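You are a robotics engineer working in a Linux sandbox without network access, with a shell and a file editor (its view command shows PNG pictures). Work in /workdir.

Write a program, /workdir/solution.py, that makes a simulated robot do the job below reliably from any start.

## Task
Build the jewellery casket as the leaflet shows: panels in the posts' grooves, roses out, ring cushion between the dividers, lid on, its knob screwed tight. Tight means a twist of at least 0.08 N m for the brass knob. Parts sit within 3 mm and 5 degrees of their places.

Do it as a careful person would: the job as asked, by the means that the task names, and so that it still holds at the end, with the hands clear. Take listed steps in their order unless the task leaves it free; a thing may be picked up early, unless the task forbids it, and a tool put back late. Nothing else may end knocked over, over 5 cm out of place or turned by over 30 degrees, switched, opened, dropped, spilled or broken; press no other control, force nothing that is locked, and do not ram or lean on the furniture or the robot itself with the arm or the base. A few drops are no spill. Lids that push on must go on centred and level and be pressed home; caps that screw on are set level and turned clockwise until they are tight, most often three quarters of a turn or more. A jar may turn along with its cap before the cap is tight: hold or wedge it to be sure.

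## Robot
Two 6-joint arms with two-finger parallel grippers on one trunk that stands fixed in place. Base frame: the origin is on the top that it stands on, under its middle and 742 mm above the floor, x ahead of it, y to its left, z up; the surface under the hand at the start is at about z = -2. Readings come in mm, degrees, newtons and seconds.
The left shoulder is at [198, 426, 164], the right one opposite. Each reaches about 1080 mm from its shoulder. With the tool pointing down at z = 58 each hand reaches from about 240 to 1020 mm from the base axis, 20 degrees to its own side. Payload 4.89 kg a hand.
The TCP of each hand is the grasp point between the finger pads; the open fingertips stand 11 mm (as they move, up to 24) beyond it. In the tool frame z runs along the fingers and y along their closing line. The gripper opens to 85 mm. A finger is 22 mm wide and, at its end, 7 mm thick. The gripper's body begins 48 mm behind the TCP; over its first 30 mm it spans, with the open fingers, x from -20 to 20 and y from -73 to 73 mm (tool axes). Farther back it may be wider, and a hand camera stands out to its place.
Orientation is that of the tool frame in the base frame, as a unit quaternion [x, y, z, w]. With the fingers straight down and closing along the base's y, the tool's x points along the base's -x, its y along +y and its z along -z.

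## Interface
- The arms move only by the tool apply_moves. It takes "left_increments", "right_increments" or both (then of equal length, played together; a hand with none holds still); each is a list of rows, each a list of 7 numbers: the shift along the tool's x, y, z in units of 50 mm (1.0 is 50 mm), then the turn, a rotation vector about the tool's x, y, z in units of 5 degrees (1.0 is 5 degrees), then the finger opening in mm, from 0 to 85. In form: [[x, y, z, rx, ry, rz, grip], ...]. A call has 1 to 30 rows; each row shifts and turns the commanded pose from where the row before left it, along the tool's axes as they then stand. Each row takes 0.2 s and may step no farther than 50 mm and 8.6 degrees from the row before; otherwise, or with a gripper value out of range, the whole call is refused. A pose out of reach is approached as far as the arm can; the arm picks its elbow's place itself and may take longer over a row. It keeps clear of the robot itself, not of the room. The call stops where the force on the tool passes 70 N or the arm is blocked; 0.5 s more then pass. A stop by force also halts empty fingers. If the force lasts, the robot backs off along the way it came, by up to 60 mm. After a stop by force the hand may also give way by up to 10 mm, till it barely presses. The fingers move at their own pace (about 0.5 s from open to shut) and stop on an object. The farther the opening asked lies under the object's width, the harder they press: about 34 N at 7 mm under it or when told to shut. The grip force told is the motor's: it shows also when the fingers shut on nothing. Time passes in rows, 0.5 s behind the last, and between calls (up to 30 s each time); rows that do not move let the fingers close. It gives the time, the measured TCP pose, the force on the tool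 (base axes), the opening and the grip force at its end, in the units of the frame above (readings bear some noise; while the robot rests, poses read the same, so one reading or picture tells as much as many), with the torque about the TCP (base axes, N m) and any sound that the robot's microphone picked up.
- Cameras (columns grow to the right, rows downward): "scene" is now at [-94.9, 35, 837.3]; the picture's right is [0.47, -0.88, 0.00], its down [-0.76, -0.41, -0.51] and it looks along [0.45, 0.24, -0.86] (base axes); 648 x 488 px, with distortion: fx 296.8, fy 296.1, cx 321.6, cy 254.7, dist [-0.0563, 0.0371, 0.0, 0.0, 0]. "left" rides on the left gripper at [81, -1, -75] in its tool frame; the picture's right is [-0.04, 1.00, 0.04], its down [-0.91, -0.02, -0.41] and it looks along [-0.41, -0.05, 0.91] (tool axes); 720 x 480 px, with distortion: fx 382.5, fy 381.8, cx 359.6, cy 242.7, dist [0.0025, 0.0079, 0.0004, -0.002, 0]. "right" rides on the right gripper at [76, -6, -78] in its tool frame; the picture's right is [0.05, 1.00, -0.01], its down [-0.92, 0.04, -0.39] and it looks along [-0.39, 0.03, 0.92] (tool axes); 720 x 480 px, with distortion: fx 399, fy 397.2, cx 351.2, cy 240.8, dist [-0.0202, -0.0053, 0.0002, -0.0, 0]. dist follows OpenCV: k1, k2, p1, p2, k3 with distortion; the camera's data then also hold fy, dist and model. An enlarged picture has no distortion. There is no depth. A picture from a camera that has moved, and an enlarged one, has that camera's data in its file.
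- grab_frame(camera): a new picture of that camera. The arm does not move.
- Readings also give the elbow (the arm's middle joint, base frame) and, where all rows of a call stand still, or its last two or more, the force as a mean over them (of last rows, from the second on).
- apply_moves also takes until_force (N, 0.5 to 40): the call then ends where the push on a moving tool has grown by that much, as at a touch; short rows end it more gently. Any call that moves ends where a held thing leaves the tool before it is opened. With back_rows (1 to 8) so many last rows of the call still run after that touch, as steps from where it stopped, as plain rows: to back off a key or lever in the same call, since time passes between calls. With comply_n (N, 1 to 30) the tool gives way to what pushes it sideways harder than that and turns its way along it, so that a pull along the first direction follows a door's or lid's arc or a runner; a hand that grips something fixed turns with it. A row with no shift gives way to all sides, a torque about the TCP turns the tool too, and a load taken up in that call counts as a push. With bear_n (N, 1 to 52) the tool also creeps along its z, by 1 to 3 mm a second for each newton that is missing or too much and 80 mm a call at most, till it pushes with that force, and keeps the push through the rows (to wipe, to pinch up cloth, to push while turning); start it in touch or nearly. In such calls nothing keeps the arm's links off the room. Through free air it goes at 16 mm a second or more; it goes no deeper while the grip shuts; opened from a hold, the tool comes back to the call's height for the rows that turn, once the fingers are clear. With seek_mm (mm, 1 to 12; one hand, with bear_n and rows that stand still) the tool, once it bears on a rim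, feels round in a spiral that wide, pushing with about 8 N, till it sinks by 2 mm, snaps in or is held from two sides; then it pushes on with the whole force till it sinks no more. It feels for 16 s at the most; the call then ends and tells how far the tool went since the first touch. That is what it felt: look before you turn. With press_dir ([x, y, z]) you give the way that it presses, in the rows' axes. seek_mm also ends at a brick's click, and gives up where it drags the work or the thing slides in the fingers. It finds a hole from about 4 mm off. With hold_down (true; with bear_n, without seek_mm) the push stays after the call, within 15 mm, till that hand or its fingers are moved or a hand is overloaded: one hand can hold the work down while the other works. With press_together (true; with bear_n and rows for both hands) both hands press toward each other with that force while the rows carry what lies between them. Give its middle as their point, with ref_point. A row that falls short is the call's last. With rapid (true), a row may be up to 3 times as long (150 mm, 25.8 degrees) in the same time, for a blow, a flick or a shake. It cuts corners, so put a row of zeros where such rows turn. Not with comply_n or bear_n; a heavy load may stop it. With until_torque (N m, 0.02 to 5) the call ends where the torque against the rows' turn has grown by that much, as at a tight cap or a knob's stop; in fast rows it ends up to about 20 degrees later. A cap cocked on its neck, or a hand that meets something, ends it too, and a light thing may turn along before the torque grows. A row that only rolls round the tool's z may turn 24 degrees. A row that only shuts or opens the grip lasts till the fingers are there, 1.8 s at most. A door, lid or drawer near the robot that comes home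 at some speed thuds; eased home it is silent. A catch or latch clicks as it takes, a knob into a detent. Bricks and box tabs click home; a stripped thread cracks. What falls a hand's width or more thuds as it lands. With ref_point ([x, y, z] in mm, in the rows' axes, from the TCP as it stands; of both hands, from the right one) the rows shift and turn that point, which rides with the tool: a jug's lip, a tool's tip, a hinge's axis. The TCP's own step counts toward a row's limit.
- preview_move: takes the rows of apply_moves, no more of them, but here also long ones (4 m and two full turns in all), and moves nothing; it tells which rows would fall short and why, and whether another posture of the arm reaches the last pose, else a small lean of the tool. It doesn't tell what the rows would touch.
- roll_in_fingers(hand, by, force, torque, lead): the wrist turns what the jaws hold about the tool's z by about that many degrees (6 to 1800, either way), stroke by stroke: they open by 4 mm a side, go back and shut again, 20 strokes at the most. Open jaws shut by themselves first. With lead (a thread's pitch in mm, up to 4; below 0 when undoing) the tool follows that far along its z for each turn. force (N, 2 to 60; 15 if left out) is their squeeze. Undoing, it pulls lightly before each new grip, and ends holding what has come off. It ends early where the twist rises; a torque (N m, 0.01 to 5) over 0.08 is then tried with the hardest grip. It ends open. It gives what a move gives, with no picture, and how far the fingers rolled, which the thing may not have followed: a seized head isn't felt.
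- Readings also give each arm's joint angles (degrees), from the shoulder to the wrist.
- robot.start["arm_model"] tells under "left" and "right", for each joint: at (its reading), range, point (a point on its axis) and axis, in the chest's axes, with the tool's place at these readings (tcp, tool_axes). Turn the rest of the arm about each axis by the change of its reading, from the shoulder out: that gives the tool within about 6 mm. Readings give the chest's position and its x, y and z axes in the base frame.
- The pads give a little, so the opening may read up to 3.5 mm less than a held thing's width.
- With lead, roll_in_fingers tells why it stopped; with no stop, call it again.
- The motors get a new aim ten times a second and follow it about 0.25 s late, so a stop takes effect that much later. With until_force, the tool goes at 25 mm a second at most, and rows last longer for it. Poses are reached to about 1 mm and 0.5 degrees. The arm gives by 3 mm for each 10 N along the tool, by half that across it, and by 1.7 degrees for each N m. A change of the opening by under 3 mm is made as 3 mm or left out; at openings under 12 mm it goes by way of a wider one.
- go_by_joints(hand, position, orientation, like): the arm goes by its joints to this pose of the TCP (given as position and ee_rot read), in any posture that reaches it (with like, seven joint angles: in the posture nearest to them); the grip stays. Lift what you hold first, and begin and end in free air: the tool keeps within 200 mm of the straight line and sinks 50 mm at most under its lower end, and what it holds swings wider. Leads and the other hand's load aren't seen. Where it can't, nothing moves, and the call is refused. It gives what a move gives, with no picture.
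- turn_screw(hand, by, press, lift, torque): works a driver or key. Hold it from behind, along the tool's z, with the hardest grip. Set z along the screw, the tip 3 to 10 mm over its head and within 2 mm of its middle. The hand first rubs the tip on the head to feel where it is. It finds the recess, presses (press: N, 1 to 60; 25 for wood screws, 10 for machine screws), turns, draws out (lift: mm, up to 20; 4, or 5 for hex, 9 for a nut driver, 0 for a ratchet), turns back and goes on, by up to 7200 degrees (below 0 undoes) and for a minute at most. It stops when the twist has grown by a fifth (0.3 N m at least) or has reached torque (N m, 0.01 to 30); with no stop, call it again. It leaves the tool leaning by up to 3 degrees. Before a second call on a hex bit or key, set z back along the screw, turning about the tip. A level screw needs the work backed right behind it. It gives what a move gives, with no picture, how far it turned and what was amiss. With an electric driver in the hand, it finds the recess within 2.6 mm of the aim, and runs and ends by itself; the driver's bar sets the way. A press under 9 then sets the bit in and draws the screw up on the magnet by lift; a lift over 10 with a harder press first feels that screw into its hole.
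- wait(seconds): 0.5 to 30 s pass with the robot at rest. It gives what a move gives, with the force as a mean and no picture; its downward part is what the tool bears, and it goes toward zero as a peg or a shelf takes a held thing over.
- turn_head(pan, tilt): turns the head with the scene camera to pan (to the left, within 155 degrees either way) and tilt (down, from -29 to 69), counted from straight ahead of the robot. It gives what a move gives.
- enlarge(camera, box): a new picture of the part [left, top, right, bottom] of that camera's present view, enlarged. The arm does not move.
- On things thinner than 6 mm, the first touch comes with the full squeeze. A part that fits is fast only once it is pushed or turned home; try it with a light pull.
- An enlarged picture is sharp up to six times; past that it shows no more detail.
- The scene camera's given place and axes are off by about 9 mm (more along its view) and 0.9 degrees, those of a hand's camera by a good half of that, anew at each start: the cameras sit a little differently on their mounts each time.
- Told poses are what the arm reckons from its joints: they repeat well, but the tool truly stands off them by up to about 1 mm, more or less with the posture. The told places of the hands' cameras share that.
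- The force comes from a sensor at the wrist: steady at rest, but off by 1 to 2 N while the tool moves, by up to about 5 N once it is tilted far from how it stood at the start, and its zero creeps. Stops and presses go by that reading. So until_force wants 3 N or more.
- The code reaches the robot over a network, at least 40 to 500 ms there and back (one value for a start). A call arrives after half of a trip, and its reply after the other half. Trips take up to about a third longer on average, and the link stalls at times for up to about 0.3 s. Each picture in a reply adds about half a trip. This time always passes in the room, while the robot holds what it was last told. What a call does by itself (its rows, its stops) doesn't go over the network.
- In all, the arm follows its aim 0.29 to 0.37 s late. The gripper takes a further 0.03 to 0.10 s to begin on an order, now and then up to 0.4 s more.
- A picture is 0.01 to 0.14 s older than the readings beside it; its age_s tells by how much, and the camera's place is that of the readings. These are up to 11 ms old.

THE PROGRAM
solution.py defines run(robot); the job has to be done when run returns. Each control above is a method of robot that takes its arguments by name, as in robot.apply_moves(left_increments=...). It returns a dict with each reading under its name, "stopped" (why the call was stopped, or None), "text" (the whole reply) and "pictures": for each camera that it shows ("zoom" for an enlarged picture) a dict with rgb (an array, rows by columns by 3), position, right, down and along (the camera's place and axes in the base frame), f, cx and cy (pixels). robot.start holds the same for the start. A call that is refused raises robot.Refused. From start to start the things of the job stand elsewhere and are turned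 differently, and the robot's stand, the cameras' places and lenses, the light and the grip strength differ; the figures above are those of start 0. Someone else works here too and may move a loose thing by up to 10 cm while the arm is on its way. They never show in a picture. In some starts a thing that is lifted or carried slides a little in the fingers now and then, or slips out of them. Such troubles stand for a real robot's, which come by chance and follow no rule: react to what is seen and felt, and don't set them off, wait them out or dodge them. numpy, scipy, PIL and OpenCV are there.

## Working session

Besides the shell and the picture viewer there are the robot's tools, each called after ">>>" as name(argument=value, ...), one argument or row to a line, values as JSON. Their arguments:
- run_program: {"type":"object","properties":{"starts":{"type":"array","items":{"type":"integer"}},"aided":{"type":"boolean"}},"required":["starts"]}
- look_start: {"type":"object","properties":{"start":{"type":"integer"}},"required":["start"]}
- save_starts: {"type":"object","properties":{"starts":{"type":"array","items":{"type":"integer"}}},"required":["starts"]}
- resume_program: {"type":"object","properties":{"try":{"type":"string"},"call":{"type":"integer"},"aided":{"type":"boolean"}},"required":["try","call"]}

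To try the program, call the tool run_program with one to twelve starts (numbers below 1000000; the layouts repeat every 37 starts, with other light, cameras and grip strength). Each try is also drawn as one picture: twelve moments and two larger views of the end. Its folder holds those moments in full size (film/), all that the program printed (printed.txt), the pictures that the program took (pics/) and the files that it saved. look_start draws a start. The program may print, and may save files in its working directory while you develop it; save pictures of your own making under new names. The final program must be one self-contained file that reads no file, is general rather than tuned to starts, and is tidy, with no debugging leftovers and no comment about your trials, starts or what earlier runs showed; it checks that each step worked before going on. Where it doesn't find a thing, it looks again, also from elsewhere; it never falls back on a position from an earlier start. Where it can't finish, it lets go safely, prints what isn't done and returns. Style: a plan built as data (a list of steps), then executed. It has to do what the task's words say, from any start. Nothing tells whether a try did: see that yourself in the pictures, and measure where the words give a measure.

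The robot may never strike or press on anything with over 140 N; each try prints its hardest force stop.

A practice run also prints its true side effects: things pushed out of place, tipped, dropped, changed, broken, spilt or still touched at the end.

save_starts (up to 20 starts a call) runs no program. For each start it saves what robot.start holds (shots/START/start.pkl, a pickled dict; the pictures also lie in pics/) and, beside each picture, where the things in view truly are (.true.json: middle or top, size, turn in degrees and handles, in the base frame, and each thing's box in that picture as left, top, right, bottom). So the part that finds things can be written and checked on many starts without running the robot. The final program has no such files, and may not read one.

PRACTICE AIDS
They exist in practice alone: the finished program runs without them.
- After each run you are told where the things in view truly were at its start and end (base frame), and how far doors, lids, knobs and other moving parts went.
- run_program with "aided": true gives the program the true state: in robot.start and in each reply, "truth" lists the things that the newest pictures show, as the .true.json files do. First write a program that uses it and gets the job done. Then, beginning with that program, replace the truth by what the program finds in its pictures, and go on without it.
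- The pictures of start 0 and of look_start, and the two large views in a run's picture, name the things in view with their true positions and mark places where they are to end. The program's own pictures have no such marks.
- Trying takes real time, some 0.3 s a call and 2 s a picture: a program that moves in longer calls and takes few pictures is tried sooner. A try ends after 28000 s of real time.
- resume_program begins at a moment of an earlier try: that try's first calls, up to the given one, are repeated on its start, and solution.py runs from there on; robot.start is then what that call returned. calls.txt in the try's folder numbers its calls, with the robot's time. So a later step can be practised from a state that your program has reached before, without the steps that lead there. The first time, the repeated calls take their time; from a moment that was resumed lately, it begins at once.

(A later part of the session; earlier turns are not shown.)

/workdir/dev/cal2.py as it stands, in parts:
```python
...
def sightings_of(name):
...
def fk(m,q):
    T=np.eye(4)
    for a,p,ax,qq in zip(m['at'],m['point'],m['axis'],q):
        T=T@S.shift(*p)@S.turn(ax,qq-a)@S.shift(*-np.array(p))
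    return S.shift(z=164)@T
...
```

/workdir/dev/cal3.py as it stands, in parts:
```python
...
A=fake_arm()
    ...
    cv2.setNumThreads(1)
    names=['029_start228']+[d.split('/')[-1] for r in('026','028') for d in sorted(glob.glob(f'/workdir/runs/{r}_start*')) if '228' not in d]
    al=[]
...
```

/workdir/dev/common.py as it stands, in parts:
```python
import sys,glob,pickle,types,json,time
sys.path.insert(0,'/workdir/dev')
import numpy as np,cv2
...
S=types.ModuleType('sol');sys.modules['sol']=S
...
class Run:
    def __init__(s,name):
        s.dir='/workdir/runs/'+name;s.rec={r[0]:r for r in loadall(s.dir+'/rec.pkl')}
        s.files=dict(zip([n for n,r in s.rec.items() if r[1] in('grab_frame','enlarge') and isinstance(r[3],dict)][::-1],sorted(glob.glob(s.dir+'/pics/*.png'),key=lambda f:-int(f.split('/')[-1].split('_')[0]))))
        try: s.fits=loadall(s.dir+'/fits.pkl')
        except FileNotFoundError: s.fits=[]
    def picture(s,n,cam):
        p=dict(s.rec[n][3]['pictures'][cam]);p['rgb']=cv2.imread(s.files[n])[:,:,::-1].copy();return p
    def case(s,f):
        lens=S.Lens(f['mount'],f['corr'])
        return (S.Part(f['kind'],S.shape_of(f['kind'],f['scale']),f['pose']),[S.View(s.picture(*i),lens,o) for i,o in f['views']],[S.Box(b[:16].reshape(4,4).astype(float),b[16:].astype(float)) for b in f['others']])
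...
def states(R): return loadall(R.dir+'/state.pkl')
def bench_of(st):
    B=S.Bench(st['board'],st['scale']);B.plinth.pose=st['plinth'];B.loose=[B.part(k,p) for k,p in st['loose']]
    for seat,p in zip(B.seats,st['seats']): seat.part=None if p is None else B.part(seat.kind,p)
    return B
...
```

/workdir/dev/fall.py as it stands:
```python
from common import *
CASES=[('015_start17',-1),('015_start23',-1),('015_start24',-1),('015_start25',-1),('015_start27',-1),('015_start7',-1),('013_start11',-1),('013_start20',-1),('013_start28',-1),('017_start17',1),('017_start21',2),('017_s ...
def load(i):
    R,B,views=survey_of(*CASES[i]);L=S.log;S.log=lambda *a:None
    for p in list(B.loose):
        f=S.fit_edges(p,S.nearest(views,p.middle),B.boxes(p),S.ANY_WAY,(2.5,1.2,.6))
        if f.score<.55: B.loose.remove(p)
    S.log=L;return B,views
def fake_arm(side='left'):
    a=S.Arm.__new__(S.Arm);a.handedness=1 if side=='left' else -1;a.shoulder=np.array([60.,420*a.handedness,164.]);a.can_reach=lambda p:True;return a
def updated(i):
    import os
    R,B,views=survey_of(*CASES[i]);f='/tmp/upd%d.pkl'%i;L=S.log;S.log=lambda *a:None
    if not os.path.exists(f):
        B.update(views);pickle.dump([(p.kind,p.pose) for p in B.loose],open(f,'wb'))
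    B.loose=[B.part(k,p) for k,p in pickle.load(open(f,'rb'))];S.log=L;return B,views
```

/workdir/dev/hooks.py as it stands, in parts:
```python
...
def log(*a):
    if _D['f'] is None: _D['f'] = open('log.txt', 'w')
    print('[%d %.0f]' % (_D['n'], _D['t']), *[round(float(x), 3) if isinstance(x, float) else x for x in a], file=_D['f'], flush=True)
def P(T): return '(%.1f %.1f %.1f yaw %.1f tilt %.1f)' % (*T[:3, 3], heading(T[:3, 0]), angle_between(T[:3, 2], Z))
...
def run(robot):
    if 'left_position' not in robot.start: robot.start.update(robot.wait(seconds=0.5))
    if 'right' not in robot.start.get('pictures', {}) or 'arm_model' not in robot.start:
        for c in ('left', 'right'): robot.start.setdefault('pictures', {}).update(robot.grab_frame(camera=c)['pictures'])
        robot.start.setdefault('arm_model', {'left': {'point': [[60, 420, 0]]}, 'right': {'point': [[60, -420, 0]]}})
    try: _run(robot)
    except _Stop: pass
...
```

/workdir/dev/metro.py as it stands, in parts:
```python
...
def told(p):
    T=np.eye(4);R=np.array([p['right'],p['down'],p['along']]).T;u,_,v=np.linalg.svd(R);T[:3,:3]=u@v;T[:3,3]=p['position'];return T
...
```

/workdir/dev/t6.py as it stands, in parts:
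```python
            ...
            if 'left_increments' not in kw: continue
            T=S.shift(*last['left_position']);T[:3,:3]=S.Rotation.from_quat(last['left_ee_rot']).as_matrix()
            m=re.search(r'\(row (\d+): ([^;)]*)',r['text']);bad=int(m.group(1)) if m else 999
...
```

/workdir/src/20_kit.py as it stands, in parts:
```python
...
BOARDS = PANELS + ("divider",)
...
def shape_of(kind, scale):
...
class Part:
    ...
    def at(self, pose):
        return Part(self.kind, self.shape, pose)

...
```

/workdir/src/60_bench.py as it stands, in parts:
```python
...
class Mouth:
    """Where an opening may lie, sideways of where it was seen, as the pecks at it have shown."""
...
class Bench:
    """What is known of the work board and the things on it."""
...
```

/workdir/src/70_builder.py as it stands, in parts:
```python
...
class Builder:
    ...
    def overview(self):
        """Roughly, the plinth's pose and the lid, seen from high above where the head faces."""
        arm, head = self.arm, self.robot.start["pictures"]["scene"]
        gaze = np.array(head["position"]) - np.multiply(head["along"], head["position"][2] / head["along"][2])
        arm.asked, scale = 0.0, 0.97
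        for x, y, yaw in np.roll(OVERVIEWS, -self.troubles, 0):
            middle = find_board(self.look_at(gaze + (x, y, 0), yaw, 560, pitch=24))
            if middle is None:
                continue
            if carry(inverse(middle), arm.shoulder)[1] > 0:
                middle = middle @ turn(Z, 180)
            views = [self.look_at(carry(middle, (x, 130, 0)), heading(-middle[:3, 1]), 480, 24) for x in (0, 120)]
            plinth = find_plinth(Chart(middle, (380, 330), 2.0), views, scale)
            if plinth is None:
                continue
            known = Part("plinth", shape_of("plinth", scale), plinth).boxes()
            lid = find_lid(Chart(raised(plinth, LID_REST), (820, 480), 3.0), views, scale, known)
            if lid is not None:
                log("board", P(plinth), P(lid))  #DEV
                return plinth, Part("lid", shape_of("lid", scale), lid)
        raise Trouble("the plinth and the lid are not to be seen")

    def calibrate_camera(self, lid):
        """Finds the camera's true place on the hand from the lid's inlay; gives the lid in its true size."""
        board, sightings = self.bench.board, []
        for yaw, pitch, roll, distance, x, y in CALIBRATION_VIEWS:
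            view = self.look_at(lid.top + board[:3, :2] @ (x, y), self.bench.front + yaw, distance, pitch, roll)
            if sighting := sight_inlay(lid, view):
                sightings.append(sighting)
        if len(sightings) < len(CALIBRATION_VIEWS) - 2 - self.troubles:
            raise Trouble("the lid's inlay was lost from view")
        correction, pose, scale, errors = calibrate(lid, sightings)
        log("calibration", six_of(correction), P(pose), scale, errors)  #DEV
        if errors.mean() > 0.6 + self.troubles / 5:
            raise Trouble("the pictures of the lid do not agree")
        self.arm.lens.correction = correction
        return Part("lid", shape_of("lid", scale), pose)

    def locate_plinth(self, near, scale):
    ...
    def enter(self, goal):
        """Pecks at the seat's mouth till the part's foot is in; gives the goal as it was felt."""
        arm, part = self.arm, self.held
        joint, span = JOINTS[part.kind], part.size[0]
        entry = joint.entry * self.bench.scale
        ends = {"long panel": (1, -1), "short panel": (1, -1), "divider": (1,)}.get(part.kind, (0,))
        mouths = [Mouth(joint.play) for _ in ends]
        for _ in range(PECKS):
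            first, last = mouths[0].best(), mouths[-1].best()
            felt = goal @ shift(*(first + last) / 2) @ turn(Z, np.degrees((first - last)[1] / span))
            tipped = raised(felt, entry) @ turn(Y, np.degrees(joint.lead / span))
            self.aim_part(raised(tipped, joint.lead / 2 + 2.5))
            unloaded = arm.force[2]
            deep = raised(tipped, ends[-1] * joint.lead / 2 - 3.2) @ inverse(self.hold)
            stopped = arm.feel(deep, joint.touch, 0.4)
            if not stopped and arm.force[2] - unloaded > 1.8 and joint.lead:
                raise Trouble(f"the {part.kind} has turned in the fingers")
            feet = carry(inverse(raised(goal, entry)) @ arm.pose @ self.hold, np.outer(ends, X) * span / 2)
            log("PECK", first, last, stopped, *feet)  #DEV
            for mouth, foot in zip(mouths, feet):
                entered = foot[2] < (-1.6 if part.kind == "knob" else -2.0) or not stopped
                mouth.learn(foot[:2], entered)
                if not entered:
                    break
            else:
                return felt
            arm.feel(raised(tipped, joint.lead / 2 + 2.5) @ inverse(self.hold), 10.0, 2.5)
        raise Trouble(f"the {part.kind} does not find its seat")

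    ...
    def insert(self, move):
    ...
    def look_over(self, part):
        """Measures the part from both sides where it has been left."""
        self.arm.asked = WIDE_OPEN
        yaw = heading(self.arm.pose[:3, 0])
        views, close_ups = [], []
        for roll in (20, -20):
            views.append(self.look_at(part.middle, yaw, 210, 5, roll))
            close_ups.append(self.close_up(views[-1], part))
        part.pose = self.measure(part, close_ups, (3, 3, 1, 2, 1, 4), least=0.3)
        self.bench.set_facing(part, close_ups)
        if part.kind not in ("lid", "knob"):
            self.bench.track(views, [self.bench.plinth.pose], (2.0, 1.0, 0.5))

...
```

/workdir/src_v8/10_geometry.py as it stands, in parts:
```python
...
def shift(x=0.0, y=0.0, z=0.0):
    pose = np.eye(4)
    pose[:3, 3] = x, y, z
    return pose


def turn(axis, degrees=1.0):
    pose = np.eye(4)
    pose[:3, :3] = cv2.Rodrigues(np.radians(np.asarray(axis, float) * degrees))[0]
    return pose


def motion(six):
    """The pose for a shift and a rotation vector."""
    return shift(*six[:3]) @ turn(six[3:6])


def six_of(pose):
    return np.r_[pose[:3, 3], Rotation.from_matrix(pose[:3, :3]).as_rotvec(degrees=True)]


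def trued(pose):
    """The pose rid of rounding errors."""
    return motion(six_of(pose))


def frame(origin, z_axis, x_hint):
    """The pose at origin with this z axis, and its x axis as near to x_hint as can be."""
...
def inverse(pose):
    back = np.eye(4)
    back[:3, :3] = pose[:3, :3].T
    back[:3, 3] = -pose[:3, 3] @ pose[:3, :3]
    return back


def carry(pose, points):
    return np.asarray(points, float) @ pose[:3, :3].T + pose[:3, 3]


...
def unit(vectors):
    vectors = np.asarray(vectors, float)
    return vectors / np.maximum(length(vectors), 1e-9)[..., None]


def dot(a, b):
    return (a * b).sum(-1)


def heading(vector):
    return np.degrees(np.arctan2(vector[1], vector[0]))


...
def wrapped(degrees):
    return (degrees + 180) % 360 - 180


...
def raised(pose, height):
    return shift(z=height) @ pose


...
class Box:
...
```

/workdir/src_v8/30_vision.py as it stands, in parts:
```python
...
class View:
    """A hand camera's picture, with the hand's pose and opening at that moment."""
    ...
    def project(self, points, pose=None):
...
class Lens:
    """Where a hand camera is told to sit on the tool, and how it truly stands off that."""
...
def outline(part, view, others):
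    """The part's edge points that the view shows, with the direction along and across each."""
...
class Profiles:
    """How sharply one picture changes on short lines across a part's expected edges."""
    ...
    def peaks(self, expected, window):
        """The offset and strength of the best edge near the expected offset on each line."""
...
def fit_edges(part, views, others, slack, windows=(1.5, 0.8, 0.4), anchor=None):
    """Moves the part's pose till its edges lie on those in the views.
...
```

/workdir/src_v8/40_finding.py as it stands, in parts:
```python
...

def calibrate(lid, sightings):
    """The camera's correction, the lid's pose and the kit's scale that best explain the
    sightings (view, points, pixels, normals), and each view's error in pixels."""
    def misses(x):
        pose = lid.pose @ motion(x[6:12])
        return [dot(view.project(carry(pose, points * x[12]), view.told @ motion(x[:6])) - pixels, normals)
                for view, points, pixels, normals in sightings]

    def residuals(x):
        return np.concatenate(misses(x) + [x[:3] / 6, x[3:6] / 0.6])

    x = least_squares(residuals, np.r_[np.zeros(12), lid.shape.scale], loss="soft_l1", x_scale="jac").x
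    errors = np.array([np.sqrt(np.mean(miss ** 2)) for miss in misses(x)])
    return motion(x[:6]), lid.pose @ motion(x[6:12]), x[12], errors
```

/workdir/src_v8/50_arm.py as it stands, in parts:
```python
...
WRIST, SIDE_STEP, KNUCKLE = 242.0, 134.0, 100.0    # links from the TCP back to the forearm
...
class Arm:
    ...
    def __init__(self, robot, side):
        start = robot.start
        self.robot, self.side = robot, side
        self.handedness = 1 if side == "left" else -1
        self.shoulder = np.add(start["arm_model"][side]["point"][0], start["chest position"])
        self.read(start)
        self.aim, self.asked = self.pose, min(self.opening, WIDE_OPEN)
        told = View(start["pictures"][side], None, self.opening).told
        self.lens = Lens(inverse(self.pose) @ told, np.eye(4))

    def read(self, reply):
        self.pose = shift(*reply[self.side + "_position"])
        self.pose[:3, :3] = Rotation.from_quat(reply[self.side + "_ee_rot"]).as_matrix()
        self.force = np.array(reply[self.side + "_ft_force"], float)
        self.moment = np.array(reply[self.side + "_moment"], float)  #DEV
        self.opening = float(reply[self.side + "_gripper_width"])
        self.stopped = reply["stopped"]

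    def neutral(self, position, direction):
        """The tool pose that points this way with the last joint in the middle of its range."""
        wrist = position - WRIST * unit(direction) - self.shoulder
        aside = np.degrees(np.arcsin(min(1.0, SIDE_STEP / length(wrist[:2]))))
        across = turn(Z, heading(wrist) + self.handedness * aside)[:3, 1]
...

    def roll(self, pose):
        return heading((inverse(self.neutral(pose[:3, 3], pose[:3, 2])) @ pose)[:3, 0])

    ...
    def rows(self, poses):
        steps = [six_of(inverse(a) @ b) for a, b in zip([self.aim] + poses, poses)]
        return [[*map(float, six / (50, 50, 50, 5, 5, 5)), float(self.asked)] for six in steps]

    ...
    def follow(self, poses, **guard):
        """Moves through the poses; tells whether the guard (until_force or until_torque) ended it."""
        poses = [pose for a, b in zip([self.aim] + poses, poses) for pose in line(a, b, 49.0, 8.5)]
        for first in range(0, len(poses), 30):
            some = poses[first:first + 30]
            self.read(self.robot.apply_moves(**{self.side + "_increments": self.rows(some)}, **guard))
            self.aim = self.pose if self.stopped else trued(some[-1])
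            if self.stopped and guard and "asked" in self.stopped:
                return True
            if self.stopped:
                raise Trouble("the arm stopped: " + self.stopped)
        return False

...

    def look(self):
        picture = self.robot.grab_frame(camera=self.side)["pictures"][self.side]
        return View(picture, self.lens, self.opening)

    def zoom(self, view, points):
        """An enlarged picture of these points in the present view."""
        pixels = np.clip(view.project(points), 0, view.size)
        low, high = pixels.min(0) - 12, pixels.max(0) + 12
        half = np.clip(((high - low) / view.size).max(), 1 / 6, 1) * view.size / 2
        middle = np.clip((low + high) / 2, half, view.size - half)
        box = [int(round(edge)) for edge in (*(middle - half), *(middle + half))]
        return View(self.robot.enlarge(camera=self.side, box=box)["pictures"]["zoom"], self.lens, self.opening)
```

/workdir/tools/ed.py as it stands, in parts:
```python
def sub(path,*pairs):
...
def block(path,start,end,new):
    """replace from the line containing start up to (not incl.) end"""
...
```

```bash
cd /workdir && cat > /tmp/age.py <<'E'
import sys;sys.path.insert(0,'/workdir/dev')
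from common import *
for name in ['029_start228','029_start197','029_start209','029_start212','028_start205','028_start227','026_start202','026_start201']:
    R=Run(name);mount=R.fits[0]['mount'];rows=[]
    for n,r in R.rec.items():
        if r[1]=='grab_frame' and R.rec[n-1][1]=='apply_moves':
            p=r[3]['pictures']['left'];a=R.rec[n-1][3]
            T=S.shift(*a['left_position']);T[:3,:3]=S.Rotation.from_quat(a['left_ee_rot']).as_matrix()
            C=S.frame(p['position'],p['along'],p['right']);d=S.six_of(S.inverse(T@mount)@C)
            z=R.rec.get(n+1);dz=np.nan
            if z and z[1]=='enlarge': dz=np.linalg.norm(np.subtract(z[3]['pictures']['zoom']['position'],p['position']))
            rows.append((n,p.get('age_s',np.nan),r[3].get('time',np.nan)-a['time'],np.linalg.norm(d[:3]),np.linalg.norm(d[3:]),dz))
    rows=np.array(rows);print(name,np.nanmedian(rows,0)[1:],np.nanpercentile(rows,95,0)[1:])
    if '228' in name: print(rows[3:16]);print(R.rec[32][3]);print(R.rec[31][2])
E
python /tmp/age.py
```

```text
029_start228 [0.1   nan 0.36 0.1  0.  ] [0.12  nan 0.6  0.17 0.1 ]
[[14.    0.1    nan  0.45  0.13   nan]
 [17.    0.1    nan  0.14  0.08   nan]
 [20.    0.12   nan  0.18  0.06   nan]
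 [23.    0.09   nan  0.47  0.03   nan]
 [26.    0.1    nan  0.2   0.04   nan]
 [29.    0.1    nan  0.47  0.04   nan]
 [32.    0.11   nan  0.71  0.11   nan]
 [35.    0.12   nan  0.16  0.15   nan]
 [38.    0.09   nan  0.5   0.12   nan]
 [41.    0.1    nan  0.76  0.1    nan]
 [44.    0.09   nan  0.44  0.13   nan]
 [47.    0.09   nan  0.61  0.17   nan]
 [50.    0.1    nan  0.18  0.14   nan]]
{'stopped': None, 'text': 'taken', 'taken': '', 'pictures': {'left': {'position': array([272.9, 181.8, 233.4]), 'right': array([ 0.53,  0.75, -0.39]), 'down': array([ 0.85, -0.45,  0.29]), 'along': array([ 0.04, -0.49, -0.87]), 'f': 341.2, 'cx': 353.5, 'cy': 236.6, 'fy': 340.5, 'dist': array([ 0.02,  0.01, -0.  ,  0.  ,  0.  ]), 'model': 'radial', 'age_s': 0.108, 'id': (32, 'left')}}}
{'left_increments': [[-0.02148457568550384, 8.651365585478743e-05, -0.08054070320300269, 0.0, 0.0, 0.0, 0.0], [-0.229845196329548, 0.1669355031710876, 0.06149150082139187, 0.8907932965921324, 0.9550644570219952, -0.3064833057204971, 0.0], [-0.22489841579134065, 0.1700211265545215, 0.026254419691030647, 0.8654055862975516, 0.975032478912732, -0.2587647114469631, 0.0], [-0.22097985346040958, 0.17387905056472733, -0.00788802518625289, 0.838907380199856, 0.9842633133960655, -0.2005611143560488, 0.0], [-0.22710622576302456, 0.18776347383113376, -0.044074679289099666, 0.8492557848309245, 1.0267460721002555, -0.13760666914712566, 0.0], [-0.22752627277347132, 0.20098268500209202, -0.08479088754048178, 0.8411462047836918, 1.034482090686165, -0.054347335394825294, 0.0], [5.684341886080802e-16, 5.684341886080802e-16, 0.0, -3.456951726420656e-16, 3.042356158984948e-16, 6.326728962779187e-16, 0.0], [0.0, 0.0, 0.0, 0.0, 0.0, 0.0, 0.0], [0.0, 0.0, 0.0, 0.0, 0.0, 0.0, 0.0]]}
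029_start197 [0.04  nan 0.4  0.09 0.  ] [0.06  nan 0.68 0.16 0.1 ]
029_start209 [0.03  nan 0.36 0.13 0.  ] [0.04  nan 0.61 0.26 0.1 ]
029_start212 [0.04  nan 0.59 0.09 0.  ] [0.05  nan 0.89 0.16 0.1 ]
028_start205 [0.1   nan 0.5  0.08 0.  ] [0.12  nan 0.8  0.13 0.1 ]
028_start227 [0.04  nan 0.36 0.1  0.  ] [0.05  nan 0.62 0.18 0.1 ]
026_start202 [0.04  nan 0.33 0.09 0.  ] [0.05  nan 0.56 0.16 0.14]
026_start201 [0.12  nan 0.53 0.09 0.  ] [0.14  nan 0.78 0.15 0.1 ]/tmp/age.py:13: RuntimeWarning: All-NaN slice encountered
  rows=np.array(rows);print(name,np.nanmedian(rows,0)[1:],np.nanpercentile(rows,95,0)[1:])
numpy/lib/_nanfunctions_impl.py:1617: RuntimeWarning: All-NaN slice encountered
  return fnb._ureduce(a,
```

```bash
cd /workdir && cat > /tmp/z.py <<'E'
import glob,re,numpy as np
np.set_printoptions(precision=2,suppress=True,linewidth=200)
for d in sorted(glob.glob('/workdir/runs/02[689]*')):
    t=open(d+'/log.txt').read();row=[]
    for k in('post','long panel','short panel','divider','cushion','lid'):
        z=[float(m.split()[2]) for m in re.findall(r'INSPECT %s \[(.*?)\]'%k,t)];row.append(np.median(z) if z else np.nan)
    g=[float(x) for x in re.findall(r'gauge (\S+)',t)];h=[float(x) for x in re.findall(r'home\? left (\S+)',t)]
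    if g: print(d[-12:],np.array(row),'gauge %.2f home %.2f'%(np.median(g),np.median(h)),'pecks',t.count('PECK'))
E
python /tmp/z.py; sed -n 220,292p runs/029_start228/log.txt | grep -v "settle\|feel" | cut -c1-170; sed -n 392,423p runs/029_start228/log.txt | cut -c1-170
```

```text
026_start197 [-0.02 -0.47 -0.46 -0.2  -0.59 -0.97] gauge -0.23 home -0.19 pecks 13
026_start198 [ 0.36 -0.07  0.17  0.53 -0.12 -0.21] gauge 0.72 home 0.30 pecks 13
026_start199 [ 0.32 -0.05  0.35  0.12 -0.06 -1.01] gauge -0.04 home -0.40 pecks 13
026_start200 [ 0.1  -0.52 -0.18  0.19 -0.76 -0.78] gauge 0.16 home 0.27 pecks 13
026_start201 [-0.21 -0.46  0.01 -0.11 -0.44 -0.84] gauge 0.32 home 0.28 pecks 13
026_start202 [ 0.11 -0.24 -0.34  0.46  0.06 -0.98] gauge 0.14 home -0.02 pecks 13
026_start203 [ 0.14 -0.16  0.2   0.35  0.59 -0.56] gauge 0.10 home -0.17 pecks 13
026_start204 [-0.01 -0.41  0.15  0.02  0.24 -1.28] gauge 0.01 home -0.20 pecks 13
026_start205 [-0.18 -0.43 -0.28 -0.47 -0.86 -1.47] gauge 0.30 home 0.23 pecks 12
026_start206 [ 0.22  0.    0.06  0.06 -0.19 -1.  ] gauge -0.28 home -0.47 pecks 13
026_start207 [-0.22 -0.07 -0.45 -0.32 -0.58 -1.28] gauge 0.32 home 0.15 pecks 13
026_start208 [-0.06 -0.51 -0.22 -0.02 -0.29 -1.31] gauge -0.41 home -0.13 pecks 13
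028_start205 [0.06 0.01 0.03 0.58  nan  nan] gauge 0.54 home 0.54 pecks 10
028_start221 [-0.07 -0.38  0.12 -0.33  0.14 -0.77] gauge -0.01 home -0.30 pecks 13
028_start222 [ 0.24 -0.21  0.19  0.1  -0.08 -0.79] gauge -0.03 home -0.29 pecks 13
028_start223 [ 0.19 -0.41 -0.54 -0.34 -0.46 -0.59] gauge 0.51 home 0.21 pecks 14
028_start224 [-0.52 -0.76 -0.39 -0.55 -0.79 -1.28] gauge 0.12 home -0.26 pecks 13
028_start225 [ 0.07  0.17  0.29  0.44  0.14 -0.14] gauge 0.09 home 0.02 pecks 13
028_start226 [ 0.02 -0.33 -0.46 -0.35 -0.2  -1.18] gauge -0.07 home -0.20 pecks 13
028_start227 [0.03 0.07 0.23 0.61 0.01 0.07] gauge 0.50 home -0.05 pecks 13
028_start229 [-0.1  -0.29 -0.3  -0.23 -0.33 -0.77] gauge -0.07 home -0.40 pecks 13
028_start230 [ 0.61  0.07  0.02  0.17 -0.3  -0.56] gauge 0.52 home 0.22 pecks 21
028_start231 [-0.23 -0.28 -0.12 -0.18 -0.36 -0.71] gauge 0.37 home 0.07 pecks 13
029_start197 [ 0.14 -0.03 -0.03  0.18  0.3  -0.56] gauge 0.47 home -0.01 pecks 16
029_start209 [-0.11 -0.59 -0.47 -0.47 -0.61 -1.33] gauge 0.32 home -0.26 pecks 16
029_start212 [ 0.16  0.01 -0.12  0.12 -0.29 -0.38] gauge 0.12 home -0.09 pecks 32
029_start228 [-2.07 -1.94 -0.57   nan   nan   nan] gauge -0.48 home -0.53 pecks 25
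[438 613] MOVE long panel (583.5 405.5 5.2 yaw -136.6 tilt 0.2) pitch 0 cost 2.6 (448.8 230.7 22.8 yaw -130.0 tilt 0.0) True
[447 628] measure post 0.59 0.59 [-0.05 -1.06  0.    0.01 -0.    0.26] (399.1 170.4 9.3 yaw 50.2 tilt 0.5)
[447 628] measure post 0.75 0.74 [ 1.67  0.22  0.01  0.01 -0.03  1.25] (498.3 291.8 7.7 yaw 141.5 tilt 0.2)
[447 628] fitting -0.217 -0.07 1.027 [-0.01 -0.48 -0.38 -0.    1.23 -1.37 -1.37  1.23]
[455 639] measure long panel 0.86 0.75 [ 0.22 -0.19  0.12 -0.12  0.01  0.12] (583.2 405.5 4.8 yaw -136.5 tilt 0.1)
[455 639] roses 3.0 4.3
[455 639] measure long panel 0.81 0.81 [ 0.34 -0.15 -0.   -0.18 -0.02 -0.05] (582.8 405.4 4.8 yaw -136.6 tilt 0.3)
[459 649] gripped 4.0 [0.2 0.1 0.1]
[464 665] gauge -0.022
[467 666] measure long panel 0.77 0.77 [ 0.02 -1.02 -0.    0.01 -0.   -0.  ] (444.6 234.1 82.7 yaw -128.5 tilt 0.1)
[467 666] hold [-0.25  1.03  0.53  0.01  0.14  0.  ]
[474 680] PECK [0. 0.] [0. 0.] True [72.87 -0.21 -0.52] [-72.4    0.1    4.54]
[480 692] PECK [0. 0.] [0. 0.] True [73.35  0.26 -0.79] [-71.93   0.18   4.01]
[486 702] PECK [0. 0.] [0. 0.] True [72.41  0.08 -0.52] [-72.84   0.01   5.17]
[492 713] PECK [0. 0.] [0. 0.] True [72.19  0.3  -0.5 ] [-73.09   0.21   4.31]
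[496 720] PECK [0. 0.] [0. 0.] True [72.46 -0.27 -0.63] [-72.79  -0.07   5.07]
[500 727] PECK [0. 0.] [0. 0.] True [72.54 -0.11 -0.66] [-72.74  -0.19   4.27]
[503 733] PECK [0. 0.] [0. 0.] True [72.25 -0.02 -0.47] [-73.04  -0.1    4.07]
[508 742] PECK [0. 0.] [0. 0.] True [72.6  -0.14 -0.67] [-72.71  -0.21   3.47]
[511 748] PECK [0. 0.] [0. 0.] True [72.73  0.06 -0.78] [-72.57  -0.03   3.38]
[517 759] PECK [0. 0.] [0. 0.] True [72.66 -0.4  -0.61] [-72.62  -0.21   4.44]
[524 772] PECK [0. 0.] [0. 0.] True [73.23  0.41 -0.89] [-72.06   0.33   3.91]
[527 778] PECK [0. 0.] [0. 0.] True [72.48 -0.23 -0.95] [-72.79  -0.31   4.37]
[532 785] PECK [0. 0.] [0. 0.] True [72.51  0.05  1.85] [-72.76  -0.03   7.17]
[538 795] PECK [0. 0.] [0. 0.] True [72.81 -0.26  1.68] [-72.47   0.31   6.74]
[539 796] TROUBLE the long panel does not find its seat 
[540 797] gripped 4.0 [ 0.  -0.4 -0.2]
[748 1096] opened 12.7 [-0.1 -0.5  0.4]
[757 1105] measure long panel 0.94 0.92 [-0.93  1.44 -1.85  1.89  0.11  0.03] (449.3 231.3 21.2 yaw -129.9 tilt 1.9)
[757 1105] roses 3.0 5.438
[757 1105] track 0.50 [-0.07  0.33 -0.02 -0.    0.01  0.13]
[757 1105] INSPECT long panel [-1.86 -0.19 -1.84  1.89  0.11  0.66]
[757 1105] TROUBLE the long panel does not sit right 
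[759 1108] ==== PLAN 3 find the parts
[804 1153] ==== STEP 13 survey
[804 1153] plinth match 0.782
[804 1153] track 0.52 [-0.46 -0.43  0.13 -0.03  0.02  0.56]
[804 1153] recheck lid 0.87 0.81 [ 0.1  -0.11  0.22 -0.05 -0.01 -0.01]
[804 1153] recheck cushion 0.65 0.73 [-0.03  0.1   0.23  0.84 -0.3   0.1 ]
[804 1153] recheck long panel 0.76 0.75 [ 0.29  1.26  1.04  0.46 -0.07 -0.08]
[804 1153] recheck long panel 0.77 0.71 [-0.11 -0.06 -0.45 -0.29  0.22 -0.03]
[804 1153] recheck short panel 0.68 0.61 [ 0.31 -0.05  0.23 -0.02 -0.36  0.01]
[804 1153] recheck short panel 0.75 0.73 [-0.13 -0.2   0.35 -0.07 -0.01 -0.11]
[804 1153] recheck divider 0.72 0.74 [-0.02 -0.02 -0.14  0.58  0.03 -0.04]
[804 1153] recheck divider 0.74 0.67 [ 0.25 -0.06  0.4  -0.08 -0.18  0.08]
[804 1153] recheck knob 0.64 0.74 [ 0.01  0.05  0.3  -0.1   0.18  0.99]
[804 1153] roses 3.0 8.436
[804 1153] roses 3.0 7.656
[804 1153] roses 3.0 4.795
[804 1153] reseat post 0.69
[804 1153] reseat post 0.67
[804 1153] reseat post 0.67
[804 1153] reseat post 0.62
[804 1153] survey ['lid', 'cushion', 'long panel', 'long panel', 'short panel', 'short panel', 'divider', 'divider', 'knob']
[804 1153] ==== STEP 14 long panel
[814 1168] measure long panel 0.74 0.53 [ 0.19 -1.96  2.53 -2.08 -0.36 -0.18] (448.4 231.5 24.8 yaw -130.2 tilt 0.4)
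[814 1168] roses 3.0 5.6
[814 1168] track 0.44 [ 0.63  0.13  0.   -0.    0.01 -0.43]
[814 1168] INSPECT long panel [-1.43 -0.74  1.59  0.31 -0.35  0.26]
```

```bash
cd /workdir && cat > dev/cal4.py <<'E'
from cal2 import *
import copy
name=sys.argv[1]
R,lid,sg,qs=sightings_of(name);m=R.rec[0][3]['arm_model']['left']
def joints(n):
    while 'left_joint angles' not in R.rec[n][3]: n-=1
    return np.array(R.rec[n][3]['left_joint angles'])
sts=states(R);B=bench_of(sts[1]);lens=S.Lens(*sts[1]['arm'][:2]);L=[p for p in B.loose if p.kind=='lid'][0]
# every plain picture that shows the lid's inlay
rows=[]
for n,r in R.rec.items():
    if r[1]=='grab_frame' and n<1130:
        k=n
        while 'left_gripper_width' not in R.rec[k][3]: k-=1
        v=S.View(R.picture(n,'left'),lens,R.rec[k][3]['left_gripper_width'])
        seen=S.Part('lid',S.shape_of('lid',B.scale),L.pose);seen.shape.edges=seen.shape.edges[seen.shape.edges[:,16]==S.DARKER]
        oth=[S.Box(B.plinth.pose,np.array([100,72,70.]))]
        if len(S.outline(seen,v,oth)[0])<.75*len(seen.shape.edges): continue
        fit=S.fit_edges(seen,[v],oth,(8,8,12,4,4,4),(3.,1.5,.8))
        if fit.score<.9: continue
        lines=S.Profiles(seen.at(fit.pose),v,oth,1.);o,s=lines.peaks(np.zeros(lines.count),.5);c=(s>.2)&(np.abs(o)<max(.5,lines.pixel));P,A=lines.points[c],lines.across[c]
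        f2=S.fit_edges(seen,[v],oth,(8,8,.01,.01,.01,2),(3.,1.5,.8))
        rows.append((n,joints(n),v,S.carry(S.inverse(fit.pose),P)/B.scale,v.project(P+A*o[c,None]),S.unit(v.project(P+A)-v.project(P)),(f2.pose-L.pose)[:2,3]))
print(len(rows))
def solve(extra,prior,label):
    def misses(x):
        pose=L.pose@S.motion(x[6:12])
        return [S.dot(v.project(S.carry(pose,pts[::3]*x[12]),fk(m,q+extra(q,x[13:]))@S.inverse(fk(m,q))@v.told@S.motion(x[:6]))-pix[::3],nr[::3]) for n,q,v,pts,pix,nr,_ in rows]
    r=least_squares(lambda x:np.concatenate(misses(x)+[x[:3]/6,x[3:6]/.6,x[13:]/prior]),np.r_[S.six_of(lens.correction),np.zeros(6),B.scale,np.zeros(len(prior))],loss='soft_l1',x_scale='jac',max_nfev=25);x=r.x
    e=np.array([np.sqrt(np.mean(e**2)) for e in misses(x)]);print(label,'cost %.0f'%r.cost,x[:6],S.P(L.pose@S.motion(x[6:12])),round(x[12],3),x[13:]);return e
a=solve(lambda q,e:0,np.ones(0),'plain');b=solve(lambda q,e:e,np.ones(7)*.3,'offsets');c=solve(lambda q,e:e[:7]+e[7:]*(q-qs[0])/100,np.ones(14)*.3,'gains')
for r,x,y,z in zip(rows,a,b,c):
    if r[0]<110 or x>.7: print(r[0],r[1].round(),r[-1],'%.2f %.2f %.2f'%(x,y,z))
E
timeout 550 python dev/cal4.py 029_start228
```

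```text
39
plain cost 261 [ 6.82 -4.06  7.07 -0.84 -0.08 -0.32] (289.5 72.2 13.8 yaw -129.2 tilt 0.3) 0.983 []
offsets cost 112 [ 6.21 -3.31  7.1  -0.65  0.07  0.02] (287.9 70.7 13.8 yaw -129.4 tilt 0.4) 0.983 [-0.   -0.15  0.    0.18  0.15 -0.32 -0.01]
gains cost 106 [ 6.28 -3.51  7.17 -0.62  0.06  0.03] (288.2 70.6 13.4 yaw -129.4 tilt 0.4) 0.986 [ 0.   -0.14 -0.    0.07  0.05 -0.31  0.    0.26  0.27  0.    0.26  0.06  0.03  0.03]
5 [ 18.  -2.   0.  73.  50. 101. -25.] [-0.46  0.32] 0.42 0.36 0.37
8 [ 14.   8.   0.  74.  60. 100. -24.] [-0.8  -0.43] 0.47 0.42 0.39
11 [ 27.   7.   0.  75.  59.  96. -12.] [-0.43 -0.23] 0.29 0.31 0.30
14 [ 38. -20.   0. 127. 107.  90.  -2.] [-0.4  -0.11] 0.24 0.20 0.18
17 [ 22. -11.   0. 116.  94.  94. -17.] [-0.37 -0.15] 0.20 0.18 0.20
20 [ 52. -10.   0. 115.  94.  88.  11.] [-0.15 -0.11] 0.45 0.30 0.26
23 [ 38.  -5.   0. 131. 126.  90.  -2.] [-0.37 -0.42] 0.34 0.32 0.28
26 [ 39.   9.   0. 107.  92.  90.  -1.] [-0.27 -0.03] 0.33 0.29 0.28
29 [ 38. -25.   0. 145. 135.  90.  -2.] [-0.84 -0.16] 0.33 0.37 0.42
32 [ 20.  -6.   0. 124. 102.  73. -21.] [-1.24  0.46] 1.30 0.20 0.17
35 [ 56.   5.   0. 114. 103. 108.  17.] [ 0.4  -0.92] 1.26 0.30 0.21
38 [ 34.  -9.   0. 129. 120.  90. -66.] [-0.41 -0.26] 0.22 0.19 0.22
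41 [  34.   -6.    0.  122.  116.   90. -126.] [-0.22 -0.19] 0.39 0.23 0.22
44 [ 43.  -7.   0. 128. 120.  90.  63.] [-0.27 -0.24] 0.31 0.29 0.29
47 [ 44.  -3.   0. 120. 117.  90. 125.] [-0.07 -0.1 ] 0.42 0.30 0.25
59 [ 37.  11.   0. 100.  87.  91.  -1.] [-0.12 -0.2 ] 0.29 0.27 0.27
74 [ 22.   9.   0. 102.  88.  97. -16.] [-0.09  0.04] 0.31 0.34 0.34
919 [ -1.  -9.   0. 126. 100.  78. -42.] [-1.09  1.03] 1.13 0.36 0.25
```

```bash
cd /workdir && cat > /tmp/z2.py <<'E'
import sys;sys.path.insert(0,'/workdir/dev')
from cal3 import *
import copy
R=Run('029_start228');B=bench_of(states(R)[1]);m=R.rec[0][3]['arm_model']['left']
def joints(n):
    while 'left_joint angles' not in R.rec[n][3]: n-=1
    return np.array(R.rec[n][3]['left_joint angles'])
for f in R.fits:
    if f['tag']!='look_over.measure': continue
    part,views,others=R.case(f);out=[]
    for e,c in((np.zeros(7),[6.82,-4.06,7.07,-.84,-.08,-.32]),(np.array([0,0,0,0,0,-.32,0]),[6.21,-3.6,7.1,-.75,.07,.02]),(np.array([0,-.15,0,.18,.15,-.32,0]),[6.21,-3.31,7.1,-.65,.07,.02])):
        vs=[]
        for v,(i,o) in zip(views,f['views']):
            q=joints(i[0]);w=copy.copy(v);w.told=fk(m,q+e)@S.inverse(fk(m,q))@v.told;w.lens=S.Lens(v.lens.mount,S.motion(c));vs.append(w)
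        P=S.trued(np.mean([w.pose@S.inverse(v.pose) for v,w in zip(views,vs)],0)@f['out'])
        fit=max(S.fit_edges(part.at(S.raised(P,z)),vs,(),(3,3,3,2,1,4),(2.5,1.2,.6,.3)) for z in(-2,0,2))
        out.append(np.r_[fit.pose[2,3]+(13*B.scale if part.kind=='post' else 0),fit.score,fit.worst])
    print(f['n'],part.kind,*out,[joints(i[0]).round().astype(int).tolist() for i,o in f['views']])
E
python /tmp/z2.py
```

```text
154 post [21.77  0.53  0.43] [22.37  0.64  0.61] [22.29  0.64  0.59] [[-15, -14, 0, 138, 133, 71, 38], [7, 14, 0, 102, 97, 97, 58]]
211 post [20.81  0.71  0.56] [22.25  0.83  0.8 ] [22.51  0.82  0.75] [[-16, -2, 0, 123, 111, 72, -17], [14, 7, 0, 114, 111, 108, 15]]
225 post [23.96  0.75  0.59] [22.31  0.87  0.85] [22.58  0.85  0.83] [[-17, -2, 0, 123, 111, 72, -16], [14, 7, 0, 114, 111, 108, 15]]
272 post [20.41  0.72  0.57] [21.96  0.85  0.84] [21.68  0.82  0.76] [[-14, -13, 0, 138, 133, 71, 39], [7, 14, 0, 102, 97, 97, 58]]
327 post [20.3   0.74  0.63] [21.98  0.89  0.88] [21.96  0.89  0.87] [[-33, -32, 0, 146, 116, 70, 18], [0, 2, 0, 117, 100, 99, 51]]
379 post [22.06  0.86  0.86] [22.48  0.86  0.86] [22.3   0.86  0.85] [[24, 11, 0, 107, 100, 100, -104], [10, -19, 0, 145, 146, 84, -120]]
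429 post [22.04  0.84  0.83] [22.28  0.86  0.84] [22.11  0.85  0.84] [[20, -2, 0, 122, 102, 101, -108], [9, -43, 0, 154, 132, 93, -97]]
649 long panel [20.49  0.81  0.81] [21.72  0.83  0.79] [21.65  0.83  0.8 ] [[-26, -45, 0, 149, 108, 70, 26], [8, -2, 0, 119, 98, 96, 59]]
706 long panel [17.7   0.87  0.87] [20.8   0.88  0.87] [20.68  0.87  0.86] [[-25, -24, 0, 138, 101, 74, -24], [17, -9, 0, 128, 108, 107, 20]]
757 long panel [21.21  0.83  0.78] [22.05  0.83  0.8 ] [21.99  0.83  0.8 ] [[-5, -20, 0, 142, 134, 73, 48], [14, 11, 0, 105, 96, 94, 64]]
814 long panel [24.92  0.71  0.54] [28.15  0.65  0.46] [28.21  0.65  0.47] [[-9, -6, 0, 126, 109, 73, -18], [23, 4, 0, 116, 110, 108, 15]]
870 long panel [21.15  0.83  0.81] [22.13  0.83  0.81] [22.17  0.82  0.81] [[10, -1, 0, 120, 104, 104, -117], [-23, -43, 0, 151, 122, 74, -152]]
924 short panel [22.4   0.79  0.77] [21.79  0.79  0.78] [21.82  0.79  0.78] [[-1, -9, 0, 126, 100, 78, -42], [33, -10, 0, 132, 119, 110, -7]]
975 short panel [22.48  0.77  0.75] [21.53  0.77  0.74] [21.62  0.78  0.76] [[9, -9, 0, 136, 142, 105, 149], [-16, 1, 0, 118, 105, 75, 121]]
1032 short panel [23.61  0.72  0.65] [21.39  0.78  0.76] [21.71  0.78  0.77] [[-24, -10, 0, 129, 108, 73, -19], [10, 1, 0, 119, 110, 108, 17]]
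1046 short panel [23.77  0.71  0.62] [21.54  0.78  0.77] [21.91  0.76  0.76] [[-24, -10, 0, 129, 108, 73, -19], [10, 1, 0, 119, 110, 108, 17]]
1097 short panel [22.37  0.81  0.79] [21.49  0.81  0.79] [21.56  0.81  0.79] [[9, -9, 0, 136, 142, 104, 148], [-16, 1, 0, 118, 104, 75, 121]]
```

```bash
cd /workdir && python3 - <<'E'
import sys;sys.path.insert(0,'tools')
from ed import *
sub('src/50_arm.py','''        self.read(start)
        self.aim, self.asked''','''        self.skew = 0.0    # how far the middle wrist joint truly stands off its reading
        self.read(start)
        self.aim, self.asked''',
'''        self.pose = shift(*reply[self.side + "_position"])
        self.pose[:3, :3] = Rotation.from_quat(reply[self.side + "_ee_rot"]).as_matrix()
''','''        told = shift(*reply[self.side + "_position"])
        told[:3, :3] = Rotation.from_quat(reply[self.side + "_ee_rot"]).as_matrix()
        self.pose = self.skewed(told, self.skew)
''',
'''    def roll(self, pose):
''','''    def skewed(self, pose, degrees):
        """The tool pose with the middle wrist joint turned on by so much."""
        wrist = self.neutral(pose[:3, 3], pose[:3, 2]) @ shift(z=-WRIST)
        return wrist @ turn(X, degrees) @ inverse(wrist) @ pose

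    def roll(self, pose):
''',
'''        steps = [six_of(inverse(a) @ b) for a, b in zip([self.aim] + poses, poses)]
''','''        told = [self.skewed(pose, -self.skew) for pose in [self.aim] + poses]
        steps = [six_of(inverse(a) @ b) for a, b in zip(told, told[1:])]
''',
'''    def look(self):
        picture = self.robot.grab_frame(camera=self.side)["pictures"][self.side]
        return View(picture, self.lens, self.opening)
''','''    def view(self, picture):
        view = View(picture, self.lens, self.opening)
        view.told = self.skewed(view.tool, self.skew) @ self.lens.mount
        return view

    def look(self):
        return self.view(self.robot.grab_frame(camera=self.side)["pictures"][self.side])
''',
'''        return View(self.robot.enlarge(camera=self.side, box=box)["pictures"]["zoom"], self.lens, self.opening)''',
'''        return self.view(self.robot.enlarge(camera=self.side, box=box)["pictures"]["zoom"])''')
block('src/40_finding.py','def calibrate(lid, sightings):',None,'''def calibrate(arm, lid, sightings):
    """The camera's correction, the lid's pose, the kit's scale and the wrist's further skew that best
    explain the sightings (view, points, pixels, normals), and each view's error in pixels."""
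    def misses(x):
        pose, mount = lid.pose @ motion(x[6:12]), arm.lens.mount @ motion(x[:6])
        return [dot(view.project(carry(pose, points * x[12]), arm.skewed(view.tool, x[13]) @ mount) - pixels, normals)
                for view, points, pixels, normals in sightings]

    def residuals(x):
        return np.concatenate(misses(x) + [x[:3] / 6, x[3:6] / 0.6, x[13:] / 0.007])

    x = least_squares(residuals, np.r_[np.zeros(12), lid.shape.scale, 0], loss="soft_l1", x_scale="jac").x
    errors = np.array([np.sqrt(np.mean(miss ** 2)) for miss in misses(x)])
    return motion(x[:6]), lid.pose @ motion(x[6:12]), x[12], x[13], errors
''')
sub('src/70_builder.py','''        correction, pose, scale, errors = calibrate(lid, sightings)
        log("calibration", six_of(correction), P(pose), scale, errors)  #DEV''','''        correction, pose, scale, skew, errors = calibrate(self.arm, lid, sightings)
        log("calibration", six_of(correction), P(pose), scale, skew, errors)  #DEV''',
'''        self.arm.lens.correction = correction
''','''        self.arm.lens.correction = correction
        self.arm.skew += skew
''',
'''        yaw = heading(self.arm.pose[:3, 0])
        views, close_ups = [], []
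''','''        yaw = heading(self.arm.pose[:3, 0])
        if part.kind in BOARDS:
            yaw += wrapped(2 * (heading(part.pose[:3, 0]) - yaw)) / 2
        views, close_ups = [], []
''')
sub('dev/fall.py','a.handedness=1 if','a.skew=0;a.handedness=1 if')
E
cat > /tmp/c5.py <<'E'
import sys;sys.path.insert(0,'/workdir/dev')
from cal3 import *
for name in ['029_start228','028_start228','028_start205','026_start205','026_start202','028_start227','029_start212']:
    R,lid,sg,qs=sightings_of(name);A.lens=sg[0][0].lens;t=time.time()
    c,p,s,k,e=S.calibrate(A,lid,sg);print(name,S.six_of(c),S.P(p),round(s,3),round(k,3),e,round(time.time()-t,1))
E
python /tmp/c5.py; grep -n "PECK\|TROUBLE\|STEP\|fitting\|gauge\|hold" runs/029_start212/log.txt | sed -n '/short panel does not sit/,/short panel does not find/p' | cut -c1-170
```

```text
029_start228 [ 6.15 -3.9   6.91 -0.83  0.08  0.08] (288.4 70.6 14.2 yaw -129.5 tilt 0.7) 0.982 0.299 [0.16 0.17 0.2  0.25 0.27 0.29 0.18 0.15 0.19 0.31 0.13 0.19] 0.3
028_start228 [ 6.03 -4.06  7.41 -0.86  0.12  0.  ] (288.5 70.7 13.9 yaw -129.4 tilt 0.7) 0.981 0.266 [0.26 0.22 0.22 0.25 0.31 0.19 0.19 0.17 0.18 0.31 0.25 0.23] 0.5
028_start205 [-0.9   2.44 10.62  0.24  0.2  -0.11] (259.6 70.0 16.5 yaw 47.1 tilt 0.1) 0.948 0.044 [0.24 0.14 0.27 0.23 0.16 0.16 0.37 0.24 0.26 0.17 0.16 0.26] 0.5
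026_start205 [-0.19  2.51  9.8   0.26  0.06 -0.22] (259.7 70.3 16.5 yaw 47.2 tilt 0.0) 0.952 0.002 [0.22 0.11 0.12 0.16 0.13 0.19 0.09 0.12 0.14 0.13 0.09 0.11] 0.4
026_start202 [ 3.97 -1.82  1.26 -0.03  0.34 -0.13] (367.7 137.0 6.7 yaw -53.9 tilt 3.3) 0.974 0.084 [0.25 0.16 0.27 0.24 0.49 0.33 0.25 0.27 0.15 0.21 0.31 0.17] 0.4
028_start227 [-0.06 -2.76 11.02 -0.26 -0.14 -0.17] (313.7 140.3 14.7 yaw -79.7 tilt 0.0) 0.935 0.059 [0.25 0.12 0.14 0.16 0.37 0.46 0.11 0.07 0.27 0.21 0.24 0.08] 0.4
029_start212 [  2.46   6.08 -12.     0.13   0.13   0.43] (277.2 115.2 10.5 yaw 43.8 tilt 0.1) 0.953 -0.004 [0.11 0.11 0.12 0.19 0.21 0.12 0.18 0.25 0.1  0.16 0.11 0.23] 0.4
433:[1128 1014] TROUBLE the short panel does not sit right 
435:[1175 1053] ==== STEP 15 survey
454:[1175 1053] ==== STEP 16 short panel
468:[1211 1093] fitting -0.102 -0.628 -0.228 [ 0.24 -0.4  -0.41  0.17 -0.8  -0.45 -0.45 -0.8 ]
477:[1228 1125] gauge 0.741
479:[1231 1127] hold [ 0.63  0.61 -0.27  0.01  0.01  0.  ]
482:[1236 1136] PECK [0. 0.] [0. 0.] True [44.1   0.21 -0.59] [-43.99   0.31   4.36]
486:[1239 1142] PECK [0. 0.] [0. 0.] True [44.03 -0.01 -0.59] [-44.06   0.1    4.36]
490:[1245 1152] PECK [0. 0.] [0. 0.] True [44.09  0.07 -0.46] [-43.99  -0.05   4.64]
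494:[1249 1159] PECK [0. 0.] [0. 0.] True [44.   -0.17 -0.58] [-44.07  -0.06   4.56]
498:[1252 1165] PECK [0. 0.] [0. 0.] True [43.71 -0.27 -0.66] [-44.4   -0.39   3.82]
502:[1256 1172] PECK [0. 0.] [0. 0.] True [44.5   0.09 -0.62] [-43.62  -0.02   3.57]
506:[1260 1179] PECK [0. 0.] [0. 0.] True [44.05 -0.22 -0.63] [-44.03  -0.34   4.41]
510:[1266 1190] PECK [0. 0.] [0. 0.] True [43.85 -0.16 -0.75] [-44.24  -0.05   4.13]
514:[1270 1197] PECK [0. 0.] [0. 0.] True [43.52  0.01 -0.56] [-44.55  -0.28   4.54]
518:[1276 1207] PECK [0. 0.] [0. 0.] True [43.76  0.23 -0.63] [-44.31   0.34   4.41]
522:[1280 1214] PECK [0. 0.] [0. 0.] True [44.14 -0.03 -0.78] [-43.93   0.09   4.36]
526:[1284 1221] PECK [0. 0.] [0. 0.] True [44.45  0.33 -0.8 ] [-43.65  -0.12   3.76]
530:[1288 1228] PECK [0. 0.] [0. 0.] True [44.4  -0.06 -0.74] [-43.7    0.05   3.91]
534:[1291 1234] PECK [0. 0.] [0. 0.] True [43.41  0.18 -0.74] [-44.69   0.07   3.91]
536:[1292 1235] TROUBLE the short panel does not find its seat 
```

```bash
cd /workdir && for v in 3 4 5 6 7; do grep -n "mouth.learn\|feet = " src_v$v/70_builder.py; done; python3 - <<'E'
import sys;sys.path.insert(0,'tools')
from ed import *
sub('src/70_builder.py','''            feet = carry(inverse(raised(goal, entry)) @ arm.pose @ self.hold, np.outer(ends, X) * span / 2)
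''','''            feet = carry(inverse(raised(goal, entry)) @ arm.pose @ self.hold, corners) - corners
''','''        mouths = [Mouth(joint.play) for _ in ends]
''','''        corners, mouths = np.outer(ends, X) * span / 2, [Mouth(joint.play) for _ in ends]
''')
E
cat > dev/x_miss.py <<'E'
_rng = np.random.default_rng(5)
_fp = Bench.fitting_pose
def _fitting_pose(s, move):
    a = _rng.uniform(0, 6.283); r = _rng.uniform(0.8, 1.4)
    log('MISS', r * np.cos(a), r * np.sin(a))
    return _fp(s, move) @ shift(r * np.cos(a), r * np.sin(a))
Bench.fitting_pose = _fitting_pose
E
python tools/build.py extra=dev/x_miss.py
```

```text
312:            feet = carry(inverse(raised(goal, entry)) @ arm.pose @ self.hold, np.outer(ends, X) * span / 2)
316:                mouth.learn(foot[:2], entered)
356:            feet = carry(inverse(raised(goal, entry)) @ arm.pose @ self.hold, np.outer(ends, X) * span / 2)
360:                mouth.learn(foot[:2], entered)
357:            feet = carry(inverse(raised(goal, entry)) @ arm.pose @ self.hold, np.outer(ends, X) * span / 2)
361:                mouth.learn(foot[:2], entered)
363:            feet = carry(inverse(raised(goal, entry)) @ arm.pose @ self.hold, np.outer(ends, X) * span / 2)
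367:                mouth.learn(foot[:2], entered)
365:            feet = carry(inverse(raised(goal, entry)) @ arm.pose @ self.hold, np.outer(ends, X) * span / 2)
369:                mouth.learn(foot[:2], entered)
2334 lines
```

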